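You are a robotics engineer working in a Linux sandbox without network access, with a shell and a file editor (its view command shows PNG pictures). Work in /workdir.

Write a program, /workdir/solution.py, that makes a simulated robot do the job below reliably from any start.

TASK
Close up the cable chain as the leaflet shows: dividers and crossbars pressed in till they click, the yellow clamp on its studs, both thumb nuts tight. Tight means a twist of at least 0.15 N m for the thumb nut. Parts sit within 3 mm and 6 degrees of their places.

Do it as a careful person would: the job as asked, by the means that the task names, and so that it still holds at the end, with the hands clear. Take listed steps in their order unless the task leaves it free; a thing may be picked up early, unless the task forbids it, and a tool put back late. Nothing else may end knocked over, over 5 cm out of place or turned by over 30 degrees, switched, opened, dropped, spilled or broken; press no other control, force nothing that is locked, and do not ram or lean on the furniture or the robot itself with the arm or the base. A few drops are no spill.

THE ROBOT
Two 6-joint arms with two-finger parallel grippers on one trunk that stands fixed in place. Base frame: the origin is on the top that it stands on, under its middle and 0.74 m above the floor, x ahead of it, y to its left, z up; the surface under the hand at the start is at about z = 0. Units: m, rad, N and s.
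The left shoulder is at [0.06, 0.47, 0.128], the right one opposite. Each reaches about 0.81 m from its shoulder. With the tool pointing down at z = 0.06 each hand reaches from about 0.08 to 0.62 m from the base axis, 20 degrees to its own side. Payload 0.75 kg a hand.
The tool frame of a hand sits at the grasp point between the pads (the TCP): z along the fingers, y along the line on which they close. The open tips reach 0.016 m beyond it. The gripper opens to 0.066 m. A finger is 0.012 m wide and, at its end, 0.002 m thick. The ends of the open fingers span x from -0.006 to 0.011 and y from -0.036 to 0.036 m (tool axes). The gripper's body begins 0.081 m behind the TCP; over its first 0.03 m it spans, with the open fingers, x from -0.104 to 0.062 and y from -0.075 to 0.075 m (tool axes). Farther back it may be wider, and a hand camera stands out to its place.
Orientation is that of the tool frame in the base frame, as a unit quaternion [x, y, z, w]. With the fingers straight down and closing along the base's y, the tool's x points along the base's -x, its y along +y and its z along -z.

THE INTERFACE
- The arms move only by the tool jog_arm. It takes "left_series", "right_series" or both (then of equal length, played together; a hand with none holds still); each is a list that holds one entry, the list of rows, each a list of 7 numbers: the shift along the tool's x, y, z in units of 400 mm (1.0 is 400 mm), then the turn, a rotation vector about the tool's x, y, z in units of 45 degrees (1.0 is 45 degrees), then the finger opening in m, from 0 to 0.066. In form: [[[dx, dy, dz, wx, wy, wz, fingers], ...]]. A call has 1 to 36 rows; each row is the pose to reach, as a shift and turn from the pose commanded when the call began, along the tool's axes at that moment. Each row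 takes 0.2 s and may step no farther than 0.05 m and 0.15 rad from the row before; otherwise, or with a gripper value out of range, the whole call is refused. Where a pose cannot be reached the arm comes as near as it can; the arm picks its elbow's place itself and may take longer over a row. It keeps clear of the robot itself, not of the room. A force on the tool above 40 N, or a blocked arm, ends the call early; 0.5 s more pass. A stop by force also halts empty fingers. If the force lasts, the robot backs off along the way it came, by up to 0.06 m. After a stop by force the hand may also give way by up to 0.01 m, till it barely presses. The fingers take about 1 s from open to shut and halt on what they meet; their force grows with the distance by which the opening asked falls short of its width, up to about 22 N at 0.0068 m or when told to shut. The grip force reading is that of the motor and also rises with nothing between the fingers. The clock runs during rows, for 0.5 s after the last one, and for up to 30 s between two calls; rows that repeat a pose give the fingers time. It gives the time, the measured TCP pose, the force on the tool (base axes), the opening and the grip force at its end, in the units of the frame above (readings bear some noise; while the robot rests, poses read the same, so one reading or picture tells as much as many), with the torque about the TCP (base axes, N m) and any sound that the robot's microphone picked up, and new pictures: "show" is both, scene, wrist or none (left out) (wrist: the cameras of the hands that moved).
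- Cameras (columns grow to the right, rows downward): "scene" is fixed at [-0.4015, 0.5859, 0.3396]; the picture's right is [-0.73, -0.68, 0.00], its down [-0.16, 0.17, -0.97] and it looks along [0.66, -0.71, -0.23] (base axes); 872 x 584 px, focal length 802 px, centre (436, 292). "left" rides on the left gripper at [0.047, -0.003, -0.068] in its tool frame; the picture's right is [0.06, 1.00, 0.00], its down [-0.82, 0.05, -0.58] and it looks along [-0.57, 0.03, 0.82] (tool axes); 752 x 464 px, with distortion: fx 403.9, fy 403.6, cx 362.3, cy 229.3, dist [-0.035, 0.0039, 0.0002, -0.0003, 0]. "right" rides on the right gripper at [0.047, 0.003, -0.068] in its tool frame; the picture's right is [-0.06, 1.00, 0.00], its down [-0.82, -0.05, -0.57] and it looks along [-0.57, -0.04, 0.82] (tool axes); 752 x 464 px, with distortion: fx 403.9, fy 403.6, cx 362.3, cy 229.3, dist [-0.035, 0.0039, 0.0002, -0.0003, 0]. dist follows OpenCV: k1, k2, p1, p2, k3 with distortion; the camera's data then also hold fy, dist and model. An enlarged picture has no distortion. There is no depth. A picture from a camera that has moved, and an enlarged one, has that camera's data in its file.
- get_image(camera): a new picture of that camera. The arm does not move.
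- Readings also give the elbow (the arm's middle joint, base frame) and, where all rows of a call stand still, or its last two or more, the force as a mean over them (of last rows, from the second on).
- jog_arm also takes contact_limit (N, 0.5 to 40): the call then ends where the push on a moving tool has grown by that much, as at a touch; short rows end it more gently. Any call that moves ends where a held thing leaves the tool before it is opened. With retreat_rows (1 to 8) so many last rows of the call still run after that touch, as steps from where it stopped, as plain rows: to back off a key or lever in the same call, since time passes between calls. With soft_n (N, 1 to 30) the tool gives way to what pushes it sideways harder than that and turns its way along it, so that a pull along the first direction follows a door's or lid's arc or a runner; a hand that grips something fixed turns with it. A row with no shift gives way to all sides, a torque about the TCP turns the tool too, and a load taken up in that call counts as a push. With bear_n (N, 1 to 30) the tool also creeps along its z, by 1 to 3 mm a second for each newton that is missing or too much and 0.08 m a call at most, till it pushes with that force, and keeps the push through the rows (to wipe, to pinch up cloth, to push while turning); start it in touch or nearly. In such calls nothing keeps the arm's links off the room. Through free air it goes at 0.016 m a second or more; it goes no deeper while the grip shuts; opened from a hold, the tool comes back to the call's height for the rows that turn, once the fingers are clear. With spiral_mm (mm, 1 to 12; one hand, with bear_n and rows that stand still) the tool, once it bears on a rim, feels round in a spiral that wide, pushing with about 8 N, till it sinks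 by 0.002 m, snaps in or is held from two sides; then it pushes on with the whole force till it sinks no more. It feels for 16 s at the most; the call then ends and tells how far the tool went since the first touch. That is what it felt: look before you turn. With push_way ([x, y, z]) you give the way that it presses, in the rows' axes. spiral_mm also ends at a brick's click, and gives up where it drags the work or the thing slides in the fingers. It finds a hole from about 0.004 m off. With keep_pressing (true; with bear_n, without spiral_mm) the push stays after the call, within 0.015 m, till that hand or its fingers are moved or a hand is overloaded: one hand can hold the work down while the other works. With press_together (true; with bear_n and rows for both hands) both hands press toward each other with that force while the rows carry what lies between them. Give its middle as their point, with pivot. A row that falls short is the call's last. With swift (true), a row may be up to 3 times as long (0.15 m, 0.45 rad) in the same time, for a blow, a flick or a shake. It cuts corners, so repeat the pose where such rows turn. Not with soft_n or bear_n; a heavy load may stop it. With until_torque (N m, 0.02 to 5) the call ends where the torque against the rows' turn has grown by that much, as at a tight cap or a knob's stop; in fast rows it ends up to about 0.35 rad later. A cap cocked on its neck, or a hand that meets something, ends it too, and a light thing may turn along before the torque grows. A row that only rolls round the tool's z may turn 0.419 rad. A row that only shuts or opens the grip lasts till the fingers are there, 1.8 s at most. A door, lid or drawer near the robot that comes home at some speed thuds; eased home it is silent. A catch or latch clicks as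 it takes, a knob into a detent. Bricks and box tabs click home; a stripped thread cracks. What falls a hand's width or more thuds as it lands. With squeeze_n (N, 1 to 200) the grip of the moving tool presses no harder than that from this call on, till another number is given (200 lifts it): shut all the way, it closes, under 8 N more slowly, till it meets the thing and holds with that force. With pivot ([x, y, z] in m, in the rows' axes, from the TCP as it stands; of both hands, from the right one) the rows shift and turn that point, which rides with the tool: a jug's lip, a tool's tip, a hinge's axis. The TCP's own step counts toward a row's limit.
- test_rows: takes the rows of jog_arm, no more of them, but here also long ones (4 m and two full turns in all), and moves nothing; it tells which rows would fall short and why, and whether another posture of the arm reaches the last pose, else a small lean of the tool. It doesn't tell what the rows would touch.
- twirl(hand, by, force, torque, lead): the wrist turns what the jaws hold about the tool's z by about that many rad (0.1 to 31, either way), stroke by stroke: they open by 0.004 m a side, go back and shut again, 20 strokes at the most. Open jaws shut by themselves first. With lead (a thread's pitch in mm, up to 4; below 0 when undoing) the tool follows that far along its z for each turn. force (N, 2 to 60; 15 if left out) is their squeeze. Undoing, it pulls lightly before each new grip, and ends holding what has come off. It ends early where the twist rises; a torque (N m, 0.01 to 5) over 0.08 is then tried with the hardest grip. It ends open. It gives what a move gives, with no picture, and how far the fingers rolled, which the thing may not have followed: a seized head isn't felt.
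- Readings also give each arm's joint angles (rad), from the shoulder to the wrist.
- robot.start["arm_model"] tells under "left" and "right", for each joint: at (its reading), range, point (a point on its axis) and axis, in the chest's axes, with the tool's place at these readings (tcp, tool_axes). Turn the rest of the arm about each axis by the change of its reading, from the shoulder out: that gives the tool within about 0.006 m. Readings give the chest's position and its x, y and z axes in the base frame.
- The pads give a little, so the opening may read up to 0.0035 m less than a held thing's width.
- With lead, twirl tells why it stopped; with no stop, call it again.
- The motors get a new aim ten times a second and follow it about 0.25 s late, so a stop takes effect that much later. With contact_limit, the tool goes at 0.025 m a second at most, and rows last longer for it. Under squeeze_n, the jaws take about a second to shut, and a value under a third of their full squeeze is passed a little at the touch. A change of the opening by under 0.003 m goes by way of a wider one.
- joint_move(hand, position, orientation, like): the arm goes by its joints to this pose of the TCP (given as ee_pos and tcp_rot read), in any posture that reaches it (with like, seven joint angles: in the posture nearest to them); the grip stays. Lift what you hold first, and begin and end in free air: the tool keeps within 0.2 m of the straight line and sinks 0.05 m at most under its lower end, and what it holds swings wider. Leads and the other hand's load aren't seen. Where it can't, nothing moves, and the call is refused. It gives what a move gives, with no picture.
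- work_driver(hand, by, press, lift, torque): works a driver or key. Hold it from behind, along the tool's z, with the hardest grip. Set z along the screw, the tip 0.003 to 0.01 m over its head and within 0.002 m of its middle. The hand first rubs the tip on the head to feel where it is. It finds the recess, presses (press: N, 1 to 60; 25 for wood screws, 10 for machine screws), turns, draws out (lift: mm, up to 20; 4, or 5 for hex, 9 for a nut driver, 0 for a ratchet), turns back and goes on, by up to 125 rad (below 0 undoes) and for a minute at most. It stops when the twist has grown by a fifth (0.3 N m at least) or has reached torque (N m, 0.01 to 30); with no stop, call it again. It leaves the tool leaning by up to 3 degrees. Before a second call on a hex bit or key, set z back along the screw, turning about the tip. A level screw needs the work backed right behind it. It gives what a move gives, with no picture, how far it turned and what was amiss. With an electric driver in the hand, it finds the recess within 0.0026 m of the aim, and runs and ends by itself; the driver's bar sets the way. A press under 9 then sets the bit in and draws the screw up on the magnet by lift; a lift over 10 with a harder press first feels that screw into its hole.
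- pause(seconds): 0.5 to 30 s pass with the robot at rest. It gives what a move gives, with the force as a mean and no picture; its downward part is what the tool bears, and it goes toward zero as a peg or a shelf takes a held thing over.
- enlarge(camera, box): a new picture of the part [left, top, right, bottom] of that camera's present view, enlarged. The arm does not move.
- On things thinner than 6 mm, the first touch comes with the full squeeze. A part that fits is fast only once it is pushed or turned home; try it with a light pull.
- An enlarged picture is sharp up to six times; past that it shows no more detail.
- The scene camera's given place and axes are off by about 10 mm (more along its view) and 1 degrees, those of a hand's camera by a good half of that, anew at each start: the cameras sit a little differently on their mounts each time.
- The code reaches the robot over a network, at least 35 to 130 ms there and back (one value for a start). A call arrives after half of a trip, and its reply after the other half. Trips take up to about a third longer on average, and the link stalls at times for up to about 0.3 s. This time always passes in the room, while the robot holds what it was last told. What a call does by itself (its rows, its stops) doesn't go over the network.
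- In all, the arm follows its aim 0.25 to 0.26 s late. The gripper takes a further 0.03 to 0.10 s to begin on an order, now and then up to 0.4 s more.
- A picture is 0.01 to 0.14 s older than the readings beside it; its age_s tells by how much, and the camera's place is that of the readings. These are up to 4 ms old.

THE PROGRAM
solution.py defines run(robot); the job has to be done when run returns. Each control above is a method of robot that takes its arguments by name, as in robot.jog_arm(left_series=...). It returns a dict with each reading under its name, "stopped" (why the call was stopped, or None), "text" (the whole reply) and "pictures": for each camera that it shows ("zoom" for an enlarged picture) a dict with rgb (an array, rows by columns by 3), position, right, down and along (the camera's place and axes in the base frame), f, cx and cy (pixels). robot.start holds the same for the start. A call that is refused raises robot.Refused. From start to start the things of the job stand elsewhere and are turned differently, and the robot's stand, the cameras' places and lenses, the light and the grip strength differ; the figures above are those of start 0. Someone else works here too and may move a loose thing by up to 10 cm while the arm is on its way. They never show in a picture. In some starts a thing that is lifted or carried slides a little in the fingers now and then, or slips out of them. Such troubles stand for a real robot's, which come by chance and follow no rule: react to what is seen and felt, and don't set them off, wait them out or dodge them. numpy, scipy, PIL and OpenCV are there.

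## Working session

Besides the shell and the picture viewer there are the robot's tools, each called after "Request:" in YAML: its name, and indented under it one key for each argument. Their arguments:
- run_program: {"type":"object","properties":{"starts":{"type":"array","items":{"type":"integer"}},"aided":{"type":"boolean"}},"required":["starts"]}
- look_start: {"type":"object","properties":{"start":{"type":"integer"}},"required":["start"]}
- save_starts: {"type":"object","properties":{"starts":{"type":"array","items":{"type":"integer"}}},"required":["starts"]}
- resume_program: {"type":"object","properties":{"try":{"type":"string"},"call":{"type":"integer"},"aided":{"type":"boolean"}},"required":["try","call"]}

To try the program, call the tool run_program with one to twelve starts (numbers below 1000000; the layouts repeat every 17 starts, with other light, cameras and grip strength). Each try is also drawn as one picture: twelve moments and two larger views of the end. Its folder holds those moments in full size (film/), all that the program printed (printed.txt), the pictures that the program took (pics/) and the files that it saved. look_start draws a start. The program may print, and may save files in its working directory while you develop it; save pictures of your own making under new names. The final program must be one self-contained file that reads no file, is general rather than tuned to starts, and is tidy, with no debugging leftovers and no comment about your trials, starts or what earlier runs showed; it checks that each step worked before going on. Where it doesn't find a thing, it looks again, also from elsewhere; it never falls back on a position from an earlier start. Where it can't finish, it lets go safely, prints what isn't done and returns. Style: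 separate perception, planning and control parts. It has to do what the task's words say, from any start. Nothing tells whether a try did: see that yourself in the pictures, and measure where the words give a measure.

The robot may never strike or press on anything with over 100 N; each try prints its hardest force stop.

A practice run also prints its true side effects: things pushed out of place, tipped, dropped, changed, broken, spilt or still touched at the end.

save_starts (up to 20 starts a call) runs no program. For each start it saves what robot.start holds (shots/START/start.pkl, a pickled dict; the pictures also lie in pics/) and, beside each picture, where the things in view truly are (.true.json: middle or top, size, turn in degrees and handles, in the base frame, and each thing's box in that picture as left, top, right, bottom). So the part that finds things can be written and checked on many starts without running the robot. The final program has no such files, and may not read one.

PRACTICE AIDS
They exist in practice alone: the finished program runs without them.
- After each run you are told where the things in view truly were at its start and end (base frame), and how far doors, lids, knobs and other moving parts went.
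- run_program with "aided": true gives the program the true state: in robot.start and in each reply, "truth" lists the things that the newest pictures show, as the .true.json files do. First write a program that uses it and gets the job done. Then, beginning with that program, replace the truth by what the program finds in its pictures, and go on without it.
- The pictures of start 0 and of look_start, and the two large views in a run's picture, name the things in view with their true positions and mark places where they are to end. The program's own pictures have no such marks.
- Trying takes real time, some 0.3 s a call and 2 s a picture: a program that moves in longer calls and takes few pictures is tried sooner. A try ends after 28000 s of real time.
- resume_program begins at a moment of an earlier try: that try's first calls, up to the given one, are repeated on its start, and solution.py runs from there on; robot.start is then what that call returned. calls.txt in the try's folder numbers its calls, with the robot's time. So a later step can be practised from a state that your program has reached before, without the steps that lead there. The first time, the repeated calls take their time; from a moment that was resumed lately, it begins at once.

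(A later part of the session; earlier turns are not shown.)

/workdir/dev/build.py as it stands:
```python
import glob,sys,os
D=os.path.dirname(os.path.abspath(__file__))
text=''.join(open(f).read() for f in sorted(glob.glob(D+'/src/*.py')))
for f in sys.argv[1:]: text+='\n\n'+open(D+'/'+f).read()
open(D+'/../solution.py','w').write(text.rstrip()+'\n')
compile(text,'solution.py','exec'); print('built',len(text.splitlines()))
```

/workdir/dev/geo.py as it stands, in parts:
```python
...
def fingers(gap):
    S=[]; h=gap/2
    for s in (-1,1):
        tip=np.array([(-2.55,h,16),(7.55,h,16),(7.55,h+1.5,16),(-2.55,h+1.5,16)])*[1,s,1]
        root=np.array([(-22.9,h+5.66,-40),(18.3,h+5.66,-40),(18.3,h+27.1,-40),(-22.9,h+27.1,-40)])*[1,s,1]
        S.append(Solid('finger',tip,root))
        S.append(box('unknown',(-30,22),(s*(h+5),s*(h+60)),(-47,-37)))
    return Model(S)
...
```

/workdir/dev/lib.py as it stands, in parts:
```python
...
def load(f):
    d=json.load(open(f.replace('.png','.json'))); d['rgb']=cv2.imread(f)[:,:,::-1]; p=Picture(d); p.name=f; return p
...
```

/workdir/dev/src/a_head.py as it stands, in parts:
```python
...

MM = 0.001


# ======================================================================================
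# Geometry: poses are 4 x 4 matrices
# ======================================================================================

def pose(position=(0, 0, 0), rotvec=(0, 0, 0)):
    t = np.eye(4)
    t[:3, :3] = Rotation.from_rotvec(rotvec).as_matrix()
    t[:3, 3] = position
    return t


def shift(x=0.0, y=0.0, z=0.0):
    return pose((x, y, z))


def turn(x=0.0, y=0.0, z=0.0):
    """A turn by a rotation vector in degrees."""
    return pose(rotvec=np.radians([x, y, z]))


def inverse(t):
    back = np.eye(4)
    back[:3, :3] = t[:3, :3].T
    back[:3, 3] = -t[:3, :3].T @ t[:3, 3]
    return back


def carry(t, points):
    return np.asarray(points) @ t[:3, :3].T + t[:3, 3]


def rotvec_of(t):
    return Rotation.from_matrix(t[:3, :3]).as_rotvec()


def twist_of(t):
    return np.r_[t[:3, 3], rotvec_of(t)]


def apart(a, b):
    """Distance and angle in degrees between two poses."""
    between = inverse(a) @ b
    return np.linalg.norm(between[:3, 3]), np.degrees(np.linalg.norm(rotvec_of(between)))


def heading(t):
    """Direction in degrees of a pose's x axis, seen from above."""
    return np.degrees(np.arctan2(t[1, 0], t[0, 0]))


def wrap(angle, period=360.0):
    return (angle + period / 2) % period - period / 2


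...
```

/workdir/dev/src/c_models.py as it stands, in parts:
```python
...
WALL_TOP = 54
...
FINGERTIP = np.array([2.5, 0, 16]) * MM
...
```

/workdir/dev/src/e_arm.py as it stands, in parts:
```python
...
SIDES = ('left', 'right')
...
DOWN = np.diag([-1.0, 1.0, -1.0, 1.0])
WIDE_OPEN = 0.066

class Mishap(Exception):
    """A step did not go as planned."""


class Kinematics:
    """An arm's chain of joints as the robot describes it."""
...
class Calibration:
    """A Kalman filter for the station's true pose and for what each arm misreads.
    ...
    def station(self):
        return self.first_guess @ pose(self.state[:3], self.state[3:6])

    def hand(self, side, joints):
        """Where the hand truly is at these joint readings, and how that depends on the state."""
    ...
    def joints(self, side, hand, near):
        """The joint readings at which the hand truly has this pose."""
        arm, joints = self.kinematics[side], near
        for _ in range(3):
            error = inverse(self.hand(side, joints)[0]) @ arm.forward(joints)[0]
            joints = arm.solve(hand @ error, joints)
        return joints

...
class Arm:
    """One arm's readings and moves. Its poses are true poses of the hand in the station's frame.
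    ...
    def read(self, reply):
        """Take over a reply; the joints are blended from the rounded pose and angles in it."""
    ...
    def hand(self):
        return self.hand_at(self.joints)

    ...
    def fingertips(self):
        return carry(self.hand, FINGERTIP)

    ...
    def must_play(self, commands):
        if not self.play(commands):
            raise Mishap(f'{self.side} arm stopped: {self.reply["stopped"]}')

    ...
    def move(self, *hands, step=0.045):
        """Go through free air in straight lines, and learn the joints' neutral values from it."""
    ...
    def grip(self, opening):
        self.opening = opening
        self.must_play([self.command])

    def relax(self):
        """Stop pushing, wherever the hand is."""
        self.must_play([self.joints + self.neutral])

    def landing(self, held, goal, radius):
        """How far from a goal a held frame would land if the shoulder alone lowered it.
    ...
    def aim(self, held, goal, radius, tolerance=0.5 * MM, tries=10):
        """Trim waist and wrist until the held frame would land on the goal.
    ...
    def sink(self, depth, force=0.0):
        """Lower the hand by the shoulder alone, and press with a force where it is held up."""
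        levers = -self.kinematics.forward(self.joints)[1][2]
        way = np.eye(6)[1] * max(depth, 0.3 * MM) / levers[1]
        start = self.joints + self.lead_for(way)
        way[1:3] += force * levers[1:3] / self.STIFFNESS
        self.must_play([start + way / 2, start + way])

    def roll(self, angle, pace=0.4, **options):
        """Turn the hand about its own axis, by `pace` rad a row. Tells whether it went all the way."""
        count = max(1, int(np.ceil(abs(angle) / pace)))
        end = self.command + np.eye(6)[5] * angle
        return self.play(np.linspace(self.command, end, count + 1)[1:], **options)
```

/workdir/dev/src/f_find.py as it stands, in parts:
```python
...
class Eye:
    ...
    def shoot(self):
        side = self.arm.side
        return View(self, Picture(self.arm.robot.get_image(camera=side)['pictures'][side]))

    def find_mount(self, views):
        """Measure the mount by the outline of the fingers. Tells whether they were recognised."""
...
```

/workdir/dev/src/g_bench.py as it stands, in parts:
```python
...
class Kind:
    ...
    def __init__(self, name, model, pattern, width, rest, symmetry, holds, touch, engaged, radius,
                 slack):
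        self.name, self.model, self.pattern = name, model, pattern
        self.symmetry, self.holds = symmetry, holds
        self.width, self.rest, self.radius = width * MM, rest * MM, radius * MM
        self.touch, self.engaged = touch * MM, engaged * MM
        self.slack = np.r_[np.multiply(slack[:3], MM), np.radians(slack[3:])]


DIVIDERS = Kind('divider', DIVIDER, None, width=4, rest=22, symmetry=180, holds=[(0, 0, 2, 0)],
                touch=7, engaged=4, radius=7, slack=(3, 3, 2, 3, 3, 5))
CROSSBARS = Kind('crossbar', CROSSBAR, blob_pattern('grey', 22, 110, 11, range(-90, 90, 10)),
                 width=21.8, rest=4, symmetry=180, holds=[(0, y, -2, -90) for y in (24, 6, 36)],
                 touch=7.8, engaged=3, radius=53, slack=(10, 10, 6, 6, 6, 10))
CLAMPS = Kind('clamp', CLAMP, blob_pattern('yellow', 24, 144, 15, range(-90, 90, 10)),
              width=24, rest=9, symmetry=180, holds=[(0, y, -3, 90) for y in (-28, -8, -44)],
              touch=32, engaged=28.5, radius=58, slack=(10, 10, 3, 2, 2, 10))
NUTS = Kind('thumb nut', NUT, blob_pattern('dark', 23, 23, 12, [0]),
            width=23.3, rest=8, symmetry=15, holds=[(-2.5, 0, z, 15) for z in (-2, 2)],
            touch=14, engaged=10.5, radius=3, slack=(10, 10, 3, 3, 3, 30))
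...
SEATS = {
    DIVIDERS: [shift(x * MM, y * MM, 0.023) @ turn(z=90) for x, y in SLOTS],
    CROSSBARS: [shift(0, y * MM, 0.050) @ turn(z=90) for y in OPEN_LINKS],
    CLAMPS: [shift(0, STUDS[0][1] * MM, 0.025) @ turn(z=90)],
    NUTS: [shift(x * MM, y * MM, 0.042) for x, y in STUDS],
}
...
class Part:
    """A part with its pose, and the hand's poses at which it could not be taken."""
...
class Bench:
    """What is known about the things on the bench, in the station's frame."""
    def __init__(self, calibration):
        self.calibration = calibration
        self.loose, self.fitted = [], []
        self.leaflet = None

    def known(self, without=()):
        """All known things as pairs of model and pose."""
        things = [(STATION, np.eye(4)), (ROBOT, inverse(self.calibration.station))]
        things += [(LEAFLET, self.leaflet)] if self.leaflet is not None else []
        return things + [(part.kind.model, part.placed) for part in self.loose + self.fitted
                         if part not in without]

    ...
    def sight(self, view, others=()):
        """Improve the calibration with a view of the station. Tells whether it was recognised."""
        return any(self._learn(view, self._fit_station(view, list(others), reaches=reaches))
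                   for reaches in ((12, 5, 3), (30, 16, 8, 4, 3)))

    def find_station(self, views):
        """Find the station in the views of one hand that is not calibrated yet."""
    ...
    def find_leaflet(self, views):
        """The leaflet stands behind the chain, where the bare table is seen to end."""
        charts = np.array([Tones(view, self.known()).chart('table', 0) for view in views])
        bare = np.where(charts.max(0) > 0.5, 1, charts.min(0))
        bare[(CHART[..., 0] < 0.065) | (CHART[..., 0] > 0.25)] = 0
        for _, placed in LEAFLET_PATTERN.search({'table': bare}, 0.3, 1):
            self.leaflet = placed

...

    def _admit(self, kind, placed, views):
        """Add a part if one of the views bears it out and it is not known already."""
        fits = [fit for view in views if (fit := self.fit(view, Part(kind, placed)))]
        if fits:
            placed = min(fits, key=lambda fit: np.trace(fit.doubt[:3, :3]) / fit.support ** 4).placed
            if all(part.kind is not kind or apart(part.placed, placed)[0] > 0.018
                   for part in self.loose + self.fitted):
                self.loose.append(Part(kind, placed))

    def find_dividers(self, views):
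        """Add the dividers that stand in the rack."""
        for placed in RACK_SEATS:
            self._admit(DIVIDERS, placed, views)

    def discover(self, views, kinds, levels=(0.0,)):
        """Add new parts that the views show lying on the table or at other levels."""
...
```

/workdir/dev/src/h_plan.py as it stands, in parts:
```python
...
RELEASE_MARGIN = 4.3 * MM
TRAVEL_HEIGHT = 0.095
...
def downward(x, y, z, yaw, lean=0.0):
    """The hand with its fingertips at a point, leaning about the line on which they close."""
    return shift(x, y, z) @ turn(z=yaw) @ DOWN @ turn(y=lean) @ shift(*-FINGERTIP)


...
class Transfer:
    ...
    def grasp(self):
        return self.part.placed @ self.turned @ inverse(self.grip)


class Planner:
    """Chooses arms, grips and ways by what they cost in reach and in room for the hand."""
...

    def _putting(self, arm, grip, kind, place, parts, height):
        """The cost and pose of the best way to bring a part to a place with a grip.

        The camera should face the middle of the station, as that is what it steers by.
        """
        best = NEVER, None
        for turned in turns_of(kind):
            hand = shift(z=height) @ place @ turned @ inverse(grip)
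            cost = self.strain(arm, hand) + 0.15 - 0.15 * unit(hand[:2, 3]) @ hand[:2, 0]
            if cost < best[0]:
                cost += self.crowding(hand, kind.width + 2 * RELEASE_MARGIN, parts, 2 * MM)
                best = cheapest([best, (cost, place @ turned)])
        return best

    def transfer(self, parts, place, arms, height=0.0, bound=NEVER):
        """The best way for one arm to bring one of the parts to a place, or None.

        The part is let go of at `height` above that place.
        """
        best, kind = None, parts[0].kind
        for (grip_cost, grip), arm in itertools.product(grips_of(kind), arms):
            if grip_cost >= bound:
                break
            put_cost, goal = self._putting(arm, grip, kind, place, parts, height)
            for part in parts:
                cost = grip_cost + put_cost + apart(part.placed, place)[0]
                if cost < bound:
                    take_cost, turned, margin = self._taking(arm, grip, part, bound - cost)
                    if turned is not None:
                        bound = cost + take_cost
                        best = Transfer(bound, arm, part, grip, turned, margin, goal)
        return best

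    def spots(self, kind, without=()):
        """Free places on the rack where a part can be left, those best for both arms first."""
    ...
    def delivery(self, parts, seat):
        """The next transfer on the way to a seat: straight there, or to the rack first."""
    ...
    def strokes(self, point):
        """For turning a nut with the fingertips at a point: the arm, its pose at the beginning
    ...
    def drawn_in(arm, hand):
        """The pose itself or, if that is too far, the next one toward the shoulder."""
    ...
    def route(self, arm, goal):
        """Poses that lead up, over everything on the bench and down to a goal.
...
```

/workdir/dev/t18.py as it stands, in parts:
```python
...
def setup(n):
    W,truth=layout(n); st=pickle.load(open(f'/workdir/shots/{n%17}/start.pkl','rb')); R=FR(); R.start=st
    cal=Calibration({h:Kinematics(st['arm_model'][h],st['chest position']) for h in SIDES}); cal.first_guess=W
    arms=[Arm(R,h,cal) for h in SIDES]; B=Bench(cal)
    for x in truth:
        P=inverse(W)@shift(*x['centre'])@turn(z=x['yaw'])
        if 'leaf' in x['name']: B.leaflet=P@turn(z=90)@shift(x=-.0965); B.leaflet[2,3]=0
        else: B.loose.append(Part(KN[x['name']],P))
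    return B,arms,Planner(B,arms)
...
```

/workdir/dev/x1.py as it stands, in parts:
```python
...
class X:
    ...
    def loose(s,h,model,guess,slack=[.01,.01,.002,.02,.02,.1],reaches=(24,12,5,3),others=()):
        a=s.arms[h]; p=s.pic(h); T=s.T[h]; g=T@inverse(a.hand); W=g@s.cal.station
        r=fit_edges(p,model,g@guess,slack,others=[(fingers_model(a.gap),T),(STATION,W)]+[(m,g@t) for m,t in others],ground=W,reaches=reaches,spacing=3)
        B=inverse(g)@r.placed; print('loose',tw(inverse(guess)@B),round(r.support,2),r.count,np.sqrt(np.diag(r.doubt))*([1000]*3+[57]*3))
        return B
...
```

```bash
cd /workdir/dev; cat > src/i_skill.py <<'EOF'


# ======================================================================================
# Control: what one arm can do
# ======================================================================================

NUDGES = np.array([(0, 0), (0, 0), (0.9, 0), (-0.9, 0), (0, 0.9), (0, -0.9)]) * MM
SLIPS = [np.eye(4), shift(x=0.005), shift(x=-0.005), shift(z=0.005), turn(y=10), turn(y=-10)]
GRIP_SLACK = np.r_[2.5 * MM, 0.8 * MM, 2 * MM, np.radians([1.0, 3.0, 1.0])]
PRESS_FORCES = (4, 8, 12, 16, 20, 25)
TIGHT, TIGHT_ENOUGH = 0.30, 0.22


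class Worker:
    """An arm with its camera. `load` is the part that it holds, `grip` that part's pose in the hand."""

    def __init__(self, arm, bench, planner):
        self.arm, self.eye, self.bench, self.planner = arm, Eye(arm), bench, planner
        self.load, self.grip = None, np.eye(4)

    def travel(self, hand):
        self.arm.move(*self.planner.route(self.arm, hand))

    def rise(self, height, step=0.03):
        self.arm.move(self.planner.drawn_in(self.arm, shift(z=height) @ self.arm.hand), step=step)

    def look(self):
        """A new view, which also refreshes the calibration where it shows the station."""
        view = self.eye.shoot()
        self.bench.sight(view, [(self.load.kind.model, view.hand @ self.grip)] if self.load else [])
        return view

    def feels(self, kind):
        """Whether the shut fingers stand as far apart as such a part is wide."""
        return max(kind.width - 4 * MM, 1.2 * MM) < self.arm.gap < kind.width + 2 * MM

    def approach(self, plan):
        """Look at a part from above. Tells whether it lies as the plan took it to."""
        part, before = plan.part, plan.part.placed
        self.arm.opening = part.kind.width + 2 * plan.margin
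        self.travel(self.planner.drawn_in(self.arm, shift(z=0.07) @ plan.grasp @ shift(x=0.025)))
        self.bench.find_again(self.look(), part, (20, 10, 5, 3))
        return part.kind.alike(before, part.placed, 6 * MM, 8)

    def pick(self, plan):
        """Take a part that the hand has approached."""
        arm, part, kind = self.arm, plan.part, plan.part.kind
        span = part.placed[2, 3] + kind.model.high[2] - carry(plan.grasp, FINGERTIP)[2]
        arm.move(shift(z=span + 0.012) @ plan.grasp, step=0.03)
        self.bench.find_again(self.look(), part, (8, 4, 3))
        part.failed_holds.append(plan.grasp)
        if plan.margin < 4 * MM:
            arm.move(shift(z=span + 4 * MM) @ plan.grasp, step=0.03)
            tips = shift(*FINGERTIP)
            arm.aim(tips, shift(z=span) @ plan.grasp @ tips, 0.012)
            arm.sink((arm.hand - plan.grasp)[2, 3], 2)
        else:
            arm.move(plan.grasp, step=0.015)
        sideways, _, deep, _, pitch, _ = twist_of(
            inverse(arm.hand) @ part.placed @ plan.turned @ inverse(plan.grip))
        arm.grip(0.0)
        if not self.feels(kind):
            raise Mishap(f'missed the {kind.name}')
        self.bench.loose.remove(part)
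        self.load, self.grip = part, pose((sideways, 0, deep), (0, pitch, 0)) @ plan.grip
        part.failed_holds.clear()
        self.rise(0.02, step=0.012)

    def check_grip(self):
        """Measure in a new view how the load lies in the fingers."""
        kind, view = self.load.kind, self.look()
        if not self.feels(kind):
            raise Mishap(f'lost the {kind.name}')
        slack = np.kron(np.eye(2), np.abs(self.grip[:3, :3].T)) @ GRIP_SLACK
        slack[5] = kind.slack[5] if kind is NUTS else slack[5]
        tips = inverse(self.grip) @ shift(*FINGERTIP)
        fit = self.bench.fit(view, Part(kind, view.hand @ self.grip),
                             [tips @ slip @ inverse(tips) for slip in SLIPS], slack=slack)
        if fit is None:
            raise Mishap(f'cannot see the {kind.name} in the fingers')
        self.grip = inverse(view.hand) @ fit.placed

    def height_over(self, goal):
        return (self.arm.hand @ self.grip - goal)[2, 3]

    def holding_at(self, goal, height):
        """The hand's pose that holds the load at a height over a goal."""
        return shift(z=height) @ goal @ inverse(self.grip)

    def insert(self, goal):
        """Bring the load over its seat and lower it until it has gone in."""
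        arm, kind = self.arm, self.load.kind
        foot = shift(z=kind.model.low[2])
        self.travel(self.holding_at(goal, kind.touch + 0.025))
        self.check_grip()
        for nudge in NUDGES:
            arm.move(self.holding_at(goal, kind.touch + 5 * MM), step=0.03)
            self.check_grip()
            arm.aim(self.grip @ foot, shift(*nudge, kind.touch) @ goal @ foot, kind.radius)
            arm.sink(self.height_over(goal) - kind.touch + 3 * MM)
            arm.sink(np.clip(self.height_over(goal) - kind.engaged + 2 * MM, 0, 3 * MM), 2)
            if self.height_over(goal) < kind.engaged:
                return
        raise Mishap(f'the {kind.name} does not go in')

    def release(self, placed=None):
        """Let go of the load, which is a loose part from then on, and return it."""
        part, self.load = self.load, None
        part.placed = self.arm.hand @ self.grip if placed is None else placed
        self.bench.loose.append(part)
        self.arm.relax()
        self.arm.grip(part.kind.width + 2 * RELEASE_MARGIN)
        return part

    def lay_down(self, goal):
        """Put the load on the rack."""
        if self.load.kind is DIVIDERS:
            self.insert(goal)
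        else:
            self.travel(self.holding_at(goal, 0.02))
            self.check_grip()
            self.arm.move(self.holding_at(goal, 3 * MM), step=0.02)
        self.arm.sink(self.height_over(goal), 1)
        self.release()
        self.rise(0.03)

    def press(self):
        """Press down ever harder until something clicks. Tells whether it did."""
        clicks = self.arm.clicks
        for force in PRESS_FORCES:
            self.arm.sink(1 * MM, force)
            if self.arm.clicks > clicks:
                return True
        return False

    def touch(self, hand):
        """Bring the shut fingertips down to a pose, where they meet something."""
        arm, over = self.arm, shift(z=8 * MM) @ hand
        arm.opening = 0.0
        if apart(arm.hand, over)[0] < 0.06 and arm.fingertips[2] > carry(over, FINGERTIP)[2]:
            arm.move(over, step=0.02)
        else:
            self.travel(over)
        arm.grip(0.0)
        tips = shift(*FINGERTIP)
        arm.aim(tips, hand @ tips, 0.0, tolerance=1.2 * MM)
        arm.sink((arm.hand - hand)[2, 3])

    def press_on(self, hand):
        """Press with the shut fingertips at a pose. Tells whether something clicked."""
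        clicks = self.arm.clicks
        self.touch(hand)
        if self.arm.clicks == clicks:
            self.press()
        self.arm.relax()
        return self.arm.clicks > clicks

    def inspect(self, part):
        """Step back from a part just worked on, and see where it is."""
        arm = self.arm
        clear = max(part.placed[2, 3] + part.kind.model.high[2], WALL_TOP * MM) + 0.012
        raised = shift(z=max(clear - arm.fingertips[2], 0.012)) @ arm.hand
        back = (0.075 if part.kind is CROSSBARS else 0.012) * (arm.gap < MM or part.kind is NUTS)
        arm.opening = max(arm.opening, 0.03) if arm.gap < MM else arm.opening
        arm.move(self.planner.drawn_in(arm, raised),
                 self.planner.drawn_in(arm, shift(z=0.008) @ raised @ shift(x=back / 2)), step=0.025)
        self.bench.find_again(self.look(), part, (10, 5, 3))

    def centre(self, hand):
        """Bring the open fingers back around a nut's axis where they have strayed."""
        arm, tips = self.arm, shift(z=FINGERTIP[2])
        for _ in range(3):
            miss = (arm.hand @ tips - hand @ tips)[:3, 3]
            if np.abs(miss).max() < 1.3 * MM:
                return
            arm.move(shift(z=4 * MM) @ hand, step=0.02)
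            arm.aim(tips, hand @ tips, 0.003)
            arm.sink((arm.hand - hand)[2, 3])

    def tighten(self):
        """Turn on in small steps while the twist grows. Tells whether the nut is tight."""
        arm, twists = self.arm, []
        while len(twists) < 9 and max(twists, default=0) < TIGHT:
            arm.must_play([arm.command + 0.08 * np.eye(6)[5]] * 4)
            twists.append(arm.twist)
        return max(twists) > TIGHT_ENOUGH

    def screw(self, start, stroke):
        """Run a nut down its stud stroke by stroke, from the hand's pose `start`, and tighten it."""
        arm, wide = self.arm, NUTS.width + 2 * RELEASE_MARGIN
        arm.opening = wide
        self.travel(shift(z=0.03) @ start)
        self.look()
        arm.move(shift(z=4 * MM) @ start, step=0.02)
        turned, stiff = 0.0, False
        while turned < 70:
            self.centre(start)
            first = arm.joints[5]
            arm.grip(0.0)
            if not self.feels(NUTS):
                raise Mishap('the nut is not between the fingers')
            tight = stiff and self.tighten()
            stiff = not stiff and not arm.roll(stroke, pace=0.3, until_torque=0.15)
            arm.grip(wide)
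            if tight:
                return
            turned += max(arm.joints[5] - first, 1.0)
            arm.roll(first - arm.joints[5])
        raise Mishap('the nut does not get tight')
EOF
cat > src/j_job.py <<'EOF'


# ======================================================================================
# The job
# ======================================================================================

# Fingertip places (mm), headings and leans of the left hand in the base frame, mirrored for the
# right one: where it looks at the bench from, and where it waits.
OUTLOOKS = [(330, 270, 250, 90, 20), (380, 330, 250, -20, 15), (170, 100, 230, 0, 20),
            (310, 340, 250, -90, 20), (220, 230, 250, -135, 20), (340, 130, 190, -180, 15)]
PARKING = (300, 420, 220, -45, 0)
SEARCH_GRID = [(x * MM, y * MM, 0.0) for x in (90, 230, 370, 510) for y in range(-520, 521, 130)]
BEHIND_CHAIN = np.array([0.085, -0.08, 0.0])
TRIES = 8


class Job:
    """Surveys the bench and then fills the seats in the leaflet's order."""

    def __init__(self, robot):
        start = robot.start
        self.calibration = Calibration({
            side: Kinematics(start['arm_model'][side], start['chest position']) for side in SIDES})
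        self.bench = Bench(self.calibration)
        self.arms = [Arm(robot, side, self.calibration) for side in SIDES]
        self.planner = Planner(self.bench, self.arms)
        self.workers = {arm: Worker(arm, self.bench, self.planner) for arm in self.arms}
        self.busy = None
        self.open_seats = {kind: list(seats) for kind, seats in SEATS.items()}

    def mirrored(self, arm, x, y, z, yaw, lean):
        side = 1 if arm.side == 'left' else -1
        return inverse(self.calibration.station) @ downward(x * MM, side * y * MM, z * MM, side * yaw, lean)

    def park(self):
        if self.busy:
            self.busy.travel(self.mirrored(self.busy.arm, *PARKING))
            self.busy = None

    def use(self, arm):
        """The arm's worker, once the other arm is out of the way."""
        if self.busy is not self.workers[arm]:
            self.park()
            self.busy = self.workers[arm]
        return self.busy

    def tour(self, arm):
        """Look around with one hand until its camera and the station are known."""
        eye, views = self.workers[arm].eye, []
        for offset in ((0, 0, 0, 0, 0), (-30, -30, -20, 15, -10), (-50, 20, 10, -20, -5)):
            for outlook in OUTLOOKS:
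                arm.move(self.mirrored(arm, *np.add(outlook, offset)))
                views.append(eye.shoot())
            arm.move(self.mirrored(arm, *PARKING))
            if eye.find_mount(views[-6::3]) and self.bench.find_station(views[-6:]):
                return views
        raise Mishap('the cable chain was not found')

    def survey(self):
        left, right = self.arms
        right.move(self.mirrored(right, *PARKING))
        views = self.tour(left) + self.tour(right)
        self.bench.find_leaflet(views)
        self.bench.find_dividers(views[2::3])
        self.bench.discover(views, SEATS)

    def search(self, kind, near):
        """Look for a missing part from place to place, beginning near a point."""
        grid = carry(inverse(self.calibration.station), SEARCH_GRID)
        points = [near * (1, 1, 0), *sorted(grid, key=lambda point: np.linalg.norm(point - near))]
        missing = self.bench.missing(kind)
        for yaw, point in itertools.product((180, 45), points):
            lookout = self.planner.lookout(point, yaw)
            if lookout:
                worker = self.use(lookout[0])
                worker.arm.opening = WIDE_OPEN
                worker.travel(lookout[1])
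                self.bench.discover([worker.look()], [kind], (0.0, 0.024, 0.054))
                if self.bench.missing(kind) < missing:
                    return
        raise Mishap(f'a {kind.name} was not found')

    def fetch(self, plan_for, kind):
        """Take up a part as planned, planning anew as long as it is not where it was seen."""
        for _ in range(6):
            plan = plan_for()
            if plan is None:
                raise Mishap(f'no {kind.name} can be taken')
            worker = self.use(plan.arm)
            if worker.approach(plan):
                worker.pick(plan)
                return worker, plan
        raise Mishap(f'the {kind.name} keeps moving')

    def deliver(self, kind, seat):
        """Bring a part to a seat, by way of the rack if need be. It is still held in the end."""
        while True:
            if not self.bench.of(kind):
                self.search(kind, self.bench.last_lost.get(kind, BEHIND_CHAIN))
            worker, plan = self.fetch(lambda: self.planner.delivery(self.bench.of(kind), seat), kind)
            if plan.final:
                worker.insert(plan.goal)
                return worker
            worker.lay_down(plan.goal)

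    def click_home(self, worker, part, seat):
        """Press on a part that sits over its seat until it clicks."""
        for along in (0.0, 0.7, -0.7):
            point = carry(seat, (0, along * part.kind.radius * (part.kind is CROSSBARS), part.kind.model.high[2]))
            yaw = heading(worker.arm.hand @ DOWN)
            touching = self.planner.touching(point, (yaw, yaw + 180), self.arms, [part])
            if touching:
                worker = self.use(touching[0])
                clicked = worker.press_on(touching[1])
                worker.inspect(part)
                self.confirm(part, seat)
                if clicked:
                    return
        raise Mishap(f'the {part.kind.name} does not click')

    @staticmethod
    def confirm(part, seat, distance=2.5 * MM):
        if not part.kind.alike(part.placed, seat, distance, 5):
            raise Mishap(f'the {part.kind.name} is not in its place')

    def fit_part(self, kind, seat):
        """Put one part in its seat and make it fast."""
        clicks = sum(arm.clicks for arm in self.arms)
        worker = self.deliver(kind, seat)
        if kind is DIVIDERS and sum(arm.clicks for arm in self.arms) == clicks:
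            worker.press()
        part = worker.release(seat if kind is CLAMPS else None)
        if kind is NUTS:
            worker.rise(0.02)
            arm, start, stroke = self.planner.strokes(seat[:3, 3] + (0, 0, 2 * MM))
            worker = self.use(arm)
            worker.screw(start, stroke)
            part.placed = seat
        worker.inspect(part)
        if kind in (DIVIDERS, CROSSBARS) and sum(arm.clicks for arm in self.arms) == clicks:
            self.confirm(part, seat, 4 * MM)
            self.click_home(worker, part, seat)
        self.confirm(part, seat)
        part.placed = seat
        self.bench.loose.remove(part)
        self.bench.fitted.append(part)

    def recover(self):
        """After a mishap: put down what is still held, open the fingers and lift the hand."""
        worker = self.busy
        if worker is None:
            return
        arm, part = worker.arm, worker.load
        if part and worker.feels(part.kind):
            try:
                for spot in self.planner.spots(part.kind):
                    goal = self.planner.putting(arm, worker.grip, part.kind, spot)[1]
                    if goal is not None:
                        return worker.lay_down(goal)
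            except Mishap as mishap:
                print(mishap)
        if worker.load:
            self.bench.last_lost[part.kind] = arm.fingertips
            worker.load = None
        arm.relax()
        arm.grip(min(max(arm.opening, arm.gap + 2 * RELEASE_MARGIN), WIDE_OPEN))
        worker.rise(max(0.0, TRAVEL_HEIGHT - arm.fingertips[2]))

    def fill(self, kind, seat):
        """Fill one seat, trying again after mishaps. Tells whether that succeeded."""
        for _ in range(TRIES):
            try:
                self.fit_part(kind, seat)
                return True
            except Mishap as mishap:
                print(mishap)
            try:
                self.recover()
            except Mishap as mishap:
                print(mishap)
        return False

    def work(self):
        self.survey()
        for kind, seats in self.open_seats.items():
            seats[:] = [seat for seat in seats if not self.fill(kind, seat)]
            if seats:
                break

    def report(self):
        undone = [f'{len(seats)} {kind.name}(s)' for kind, seats in self.open_seats.items() if seats]
        print('Not fitted: ' + ', '.join(undone) + '.' if undone else 'The cable chain is closed up.')


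def run(robot):
    job = Job(robot)
    try:
        job.work()
        job.park()
    except Mishap as mishap:
        print(mishap)
    job.report()
EOF
python3 - <<'EOF'
p='src/g_bench.py'; s=open(p).read()
s=s.replace('''        self.slack = np.r_[np.multiply(slack[:3], MM), np.radians(slack[3:])]

''','''        self.slack = np.r_[np.multiply(slack[:3], MM), np.radians(slack[3:])]

    def alike(self, a, b, distance, angle):
        """Whether two poses of such a part differ by less than a distance and an angle."""
        between = inverse(a) @ b
        yaw = wrap(heading(between), self.symmetry) * (self.symmetry > 90)
        tilt = np.degrees(np.arccos(np.clip(between[2, 2], -1, 1)))
        return np.linalg.norm(between[:3, 3]) < distance and np.hypot(yaw, tilt) < angle

''',1)
s=s.replace('''        self.leaflet = None

''','''        self.leaflet = None
        self.last_lost = {}

    def of(self, kind):
        return [part for part in self.loose if part.kind is kind]

''',1)
s=s.replace('''    def _admit(self''','''    def find_again(self, view, part, reaches):
        """Bring a part's pose up to date. If it is not there any more, look for it in the view."""
        fit = self.fit(view, part, reaches=reaches)
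        if fit is None:
            self.loose.remove(part)
            self.last_lost[part.kind] = part.placed[:3, 3]
            self.discover([view], [part.kind])
            raise Mishap(f'a {part.kind.name} is not where it was')
        part.placed = fit.placed

    def _admit(self''',1)
open(p,'w').write(s)
p='src/h_plan.py'; s=open(p).read()
s=s.replace('def _putting(self, arm, grip, kind, place, parts, height):','def putting(self, arm, grip, kind, place, parts=(), height=0.0):').replace('self._putting','self.putting')
open(p,'w').write(s)
p='src/e_arm.py'; s=open(p).read()
s=s.replace('''class Mishap(Exception):
    """A step did not go as planned."""


''','')
open(p,'w').write(s)
p='src/a_head.py'; s=open(p).read()
s=s.replace('''MM = 0.001

''','''MM = 0.001


class Mishap(Exception):
    """A step did not go as planned."""

''',1)
open(p,'w').write(s)
EOF
cat > spy.py <<'EOF'
import pickle, time, traceback
np.set_printoptions(precision=1,suppress=True,linewidth=220)
def tw(t): v=twist_of(t); return np.r_[v[:3]*1000,np.degrees(v[3:])]
def extra(r):
    return ' | '.join(l for l in r['text'].split('\n') if not l.startswith(('left_','right_','chest','time_s','left joints','right joints')))
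TRACE=open('trace.txt','w'); SPY=None
def say(*a):
    print('[%d %.0fs p%d]'%(len(SPY.log),SPY.last['time_s'],SPY.pics),*a,file=TRACE,flush=True)
class Spy:
    def __init__(s,r):
        global SPY; SPY=s; s._r=r; s.start=r.start; s.Refused=r.Refused; s.log=[]; s.last=r.start; s.pics=0
    def __getattr__(s,name):
        def call(**kw):
            r=getattr(s._r,name)(**kw); s.last=r; s.pics+=len(r.get('pictures',{}))
            s.log.append((name,kw,{**{k:v for k,v in r.items() if k!='pictures'},'shown':list(r.get('pictures',{}))}))
            if name!='get_image' and (r['stopped'] or 'heard' in r['text']): say('   !',r['stopped'],extra(r)[:160])
            return r
        return call
    def save(s): pickle.dump(s.log,open('log.pkl','wb'))
def hook(cls,name,after=None,before=None):
    f=getattr(cls,name)
    def g(self,*a,**k):
        if before: before(self,*a,**k)
        r=f(self,*a,**k)
        if after: after(self,r,*a,**k)
        return r
    setattr(cls,name,g)
KINDS=list(SEATS); SNAPS=[]; JOB=None
def state(job):
    c=job.calibration; b=job.bench; P=lambda L:[(KINDS.index(p.kind),p.placed,p.failed_holds) for p in L]
    return dict(cal=(c.state.copy(),c.doubt.copy(),c.first_guess,dict(c.last_joints)),loose=P(b.loose),fitted=P(b.fitted),leaflet=b.leaflet,
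        arms=[dict(opening=a.opening,neutral=a.neutral.copy(),command=a.command,joints=a.joints,gap=a.gap,clicks=a.clicks) for a in job.arms],
        workers=[(w.eye.mount,w.load and KINDS.index(w.load.kind),w.grip) for w in job.workers.values()],busy=job.busy and job.arms.index(job.busy.arm),
        call=len(SPY.log),pic=SPY.pics)
def restore(job,st):
    c=job.calibration; b=job.bench; c.state,c.doubt,c.first_guess,c.last_joints=pickle.loads(pickle.dumps(st['cal']))
    def P(L):
        out=[]
        for k,pl,f in L: out.append(Part(KINDS[k],pl)); out[-1].failed_holds=list(f)
        return out
    b.loose,b.fitted,b.leaflet=P(st['loose']),P(st['fitted']),st['leaflet']
    for a,d in zip(job.arms,st['arms']): a.__dict__.update(pickle.loads(pickle.dumps(d)))
    for w,(m,l,g) in zip(job.workers.values(),st['workers']): w.eye.mount,w.grip=m,g; w.load=None if l is None else Part(KINDS[l],np.eye(4))
    job.busy=None if st['busy'] is None else job.workers[job.arms[st['busy']]]
    for k,seats in job.open_seats.items(): seats[:]=[s for s in seats if not any(p.kind is k and np.allclose(p.placed[:3,3],s[:3,3],atol=.004) for p in b.fitted)]
def keep(job): global JOB; JOB=job
hook(Job,'__init__',lambda j,r,*a: keep(j))
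hook(Eye,'shoot',lambda e,r: SNAPS.append(dict(state(JOB),side=e.arm.side,tag='pic')))
def _fit_part(j,kind,seat): SNAPS.append(dict(state(j),tag='part')); say('=====',kind.name,seat[:3,3]*1000)
hook(Job,'fit_part',before=_fit_part)
hook(Job,'survey',lambda j,r: say('survey',tw(j.calibration.station),[j.bench.missing(k) for k in KINDS],'leaflet',None if j.bench.leaflet is None else tw(j.bench.leaflet),*['\n    %s %s'%(p.kind.name,tw(p.placed)) for p in j.bench.loose if p.kind is not DIVIDERS]))
def _learn(b,view,fit):
    if fit.count: say('    sight %.2f %d'%(fit.support,fit.count),tw(inverse(fit.placed)@view.hand)[:3]-tw(view.hand)[:3])
hook(Bench,'_learn',before=_learn)
hook(Bench,'fit',lambda b,r,view,part,*a,**k: b.calibration.last_joints and JOB.busy and say('    fit',part.kind.name,*(('%.2f %d'%(r.support,r.count),'at',r.placed[:3,3]*1000,'change',tw(inverse(part.placed)@r.placed)) if r else ('NONE at',part.placed[:3,3]*1000))))
hook(Worker,'approach',before=lambda w,p: say(' approach',w.arm.side,'cost %.1f margin %.0f final %s'%(p.cost,p.margin*1000,p.final),'part',p.part.placed[:3,3]*1000,'yaw %.0f>%.0f lean %.0f'%(heading(p.grasp@DOWN),heading(p.goal@inverse(p.grip)@DOWN),np.degrees(np.arcsin((p.goal@inverse(p.grip))[2,0])))))
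hook(Worker,'pick',lambda w,r,p: say(' picked gap %.1f'%(w.arm.gap*1000),tw(w.grip@inverse(p.grip))))
GOAL=None
def _ins(w,goal): global GOAL; GOAL=goal
hook(Worker,'insert',before=_ins); hook(Worker,'lay_down',before=_ins)
def _rel(a):
    w=JOB.workers[a]
    return ('load',np.r_[(a.hand@w.grip-GOAL)[:3,3]*1000,np.degrees(rotvec_of(a.hand@w.grip@inverse(GOAL)))]) if w.load and GOAL is not None else ('tips',a.fingertips*1000)
N0=0
def _aim0(a,*x,**k): global N0; N0=len(SPY.log)
hook(Arm,'aim',lambda a,r,held,goal,radius,**k: say('    aim %d calls'%(len(SPY.log)-N0),a.landing(held,goal,radius)[0]*1000),_aim0)
hook(Arm,'sink',lambda a,r,depth,force=0: say('    sink %.1f %dN'%(depth*1000,force),*_rel(a),'F',np.array(a.reply[a.side+'_wrist_force'])))
hook(Arm,'roll',lambda a,r,angle,**k: angle>0 and say('    roll',r,'j %.2f twist %.2f gap %.1f'%(a.joints[5],a.twist,a.gap*1000),carry(a.hand,(0,0,.016))*1000))
hook(Worker,'tighten',lambda w,r: say('  tighten',r,'twist %.2f'%w.arm.twist))
for _n in ('release','lay_down','press_on','inspect','screw'): hook(Worker,_n,before=lambda w,*a,_n=_n: say(' ',_n))
hook(Job,'recover',before=lambda j: say(' RECOVER')); hook(Job,'search',before=lambda j,k,near: say(' SEARCH',k.name,near*1000))
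_mi=Mishap.__init__
def _mishap(s,*a): _mi(s,*a); say(' MISHAP',*a)
Mishap.__init__=_mishap
_run=run
def run(robot):
    robot=Spy(robot); t=time.process_time()
    try: (globals().get('go') or _run)(robot)
    finally:
        robot.save(); pickle.dump(SNAPS,open('snaps.pkl','wb')); print('calls',len(robot.log),'pics',robot.pics,'cpu %.0f'%(time.process_time()-t))
EOF
cat > m1.py <<'EOF'
TRIES=3
EOF
python3 build.py spy.py m1.py
```

```text
built 1936
```

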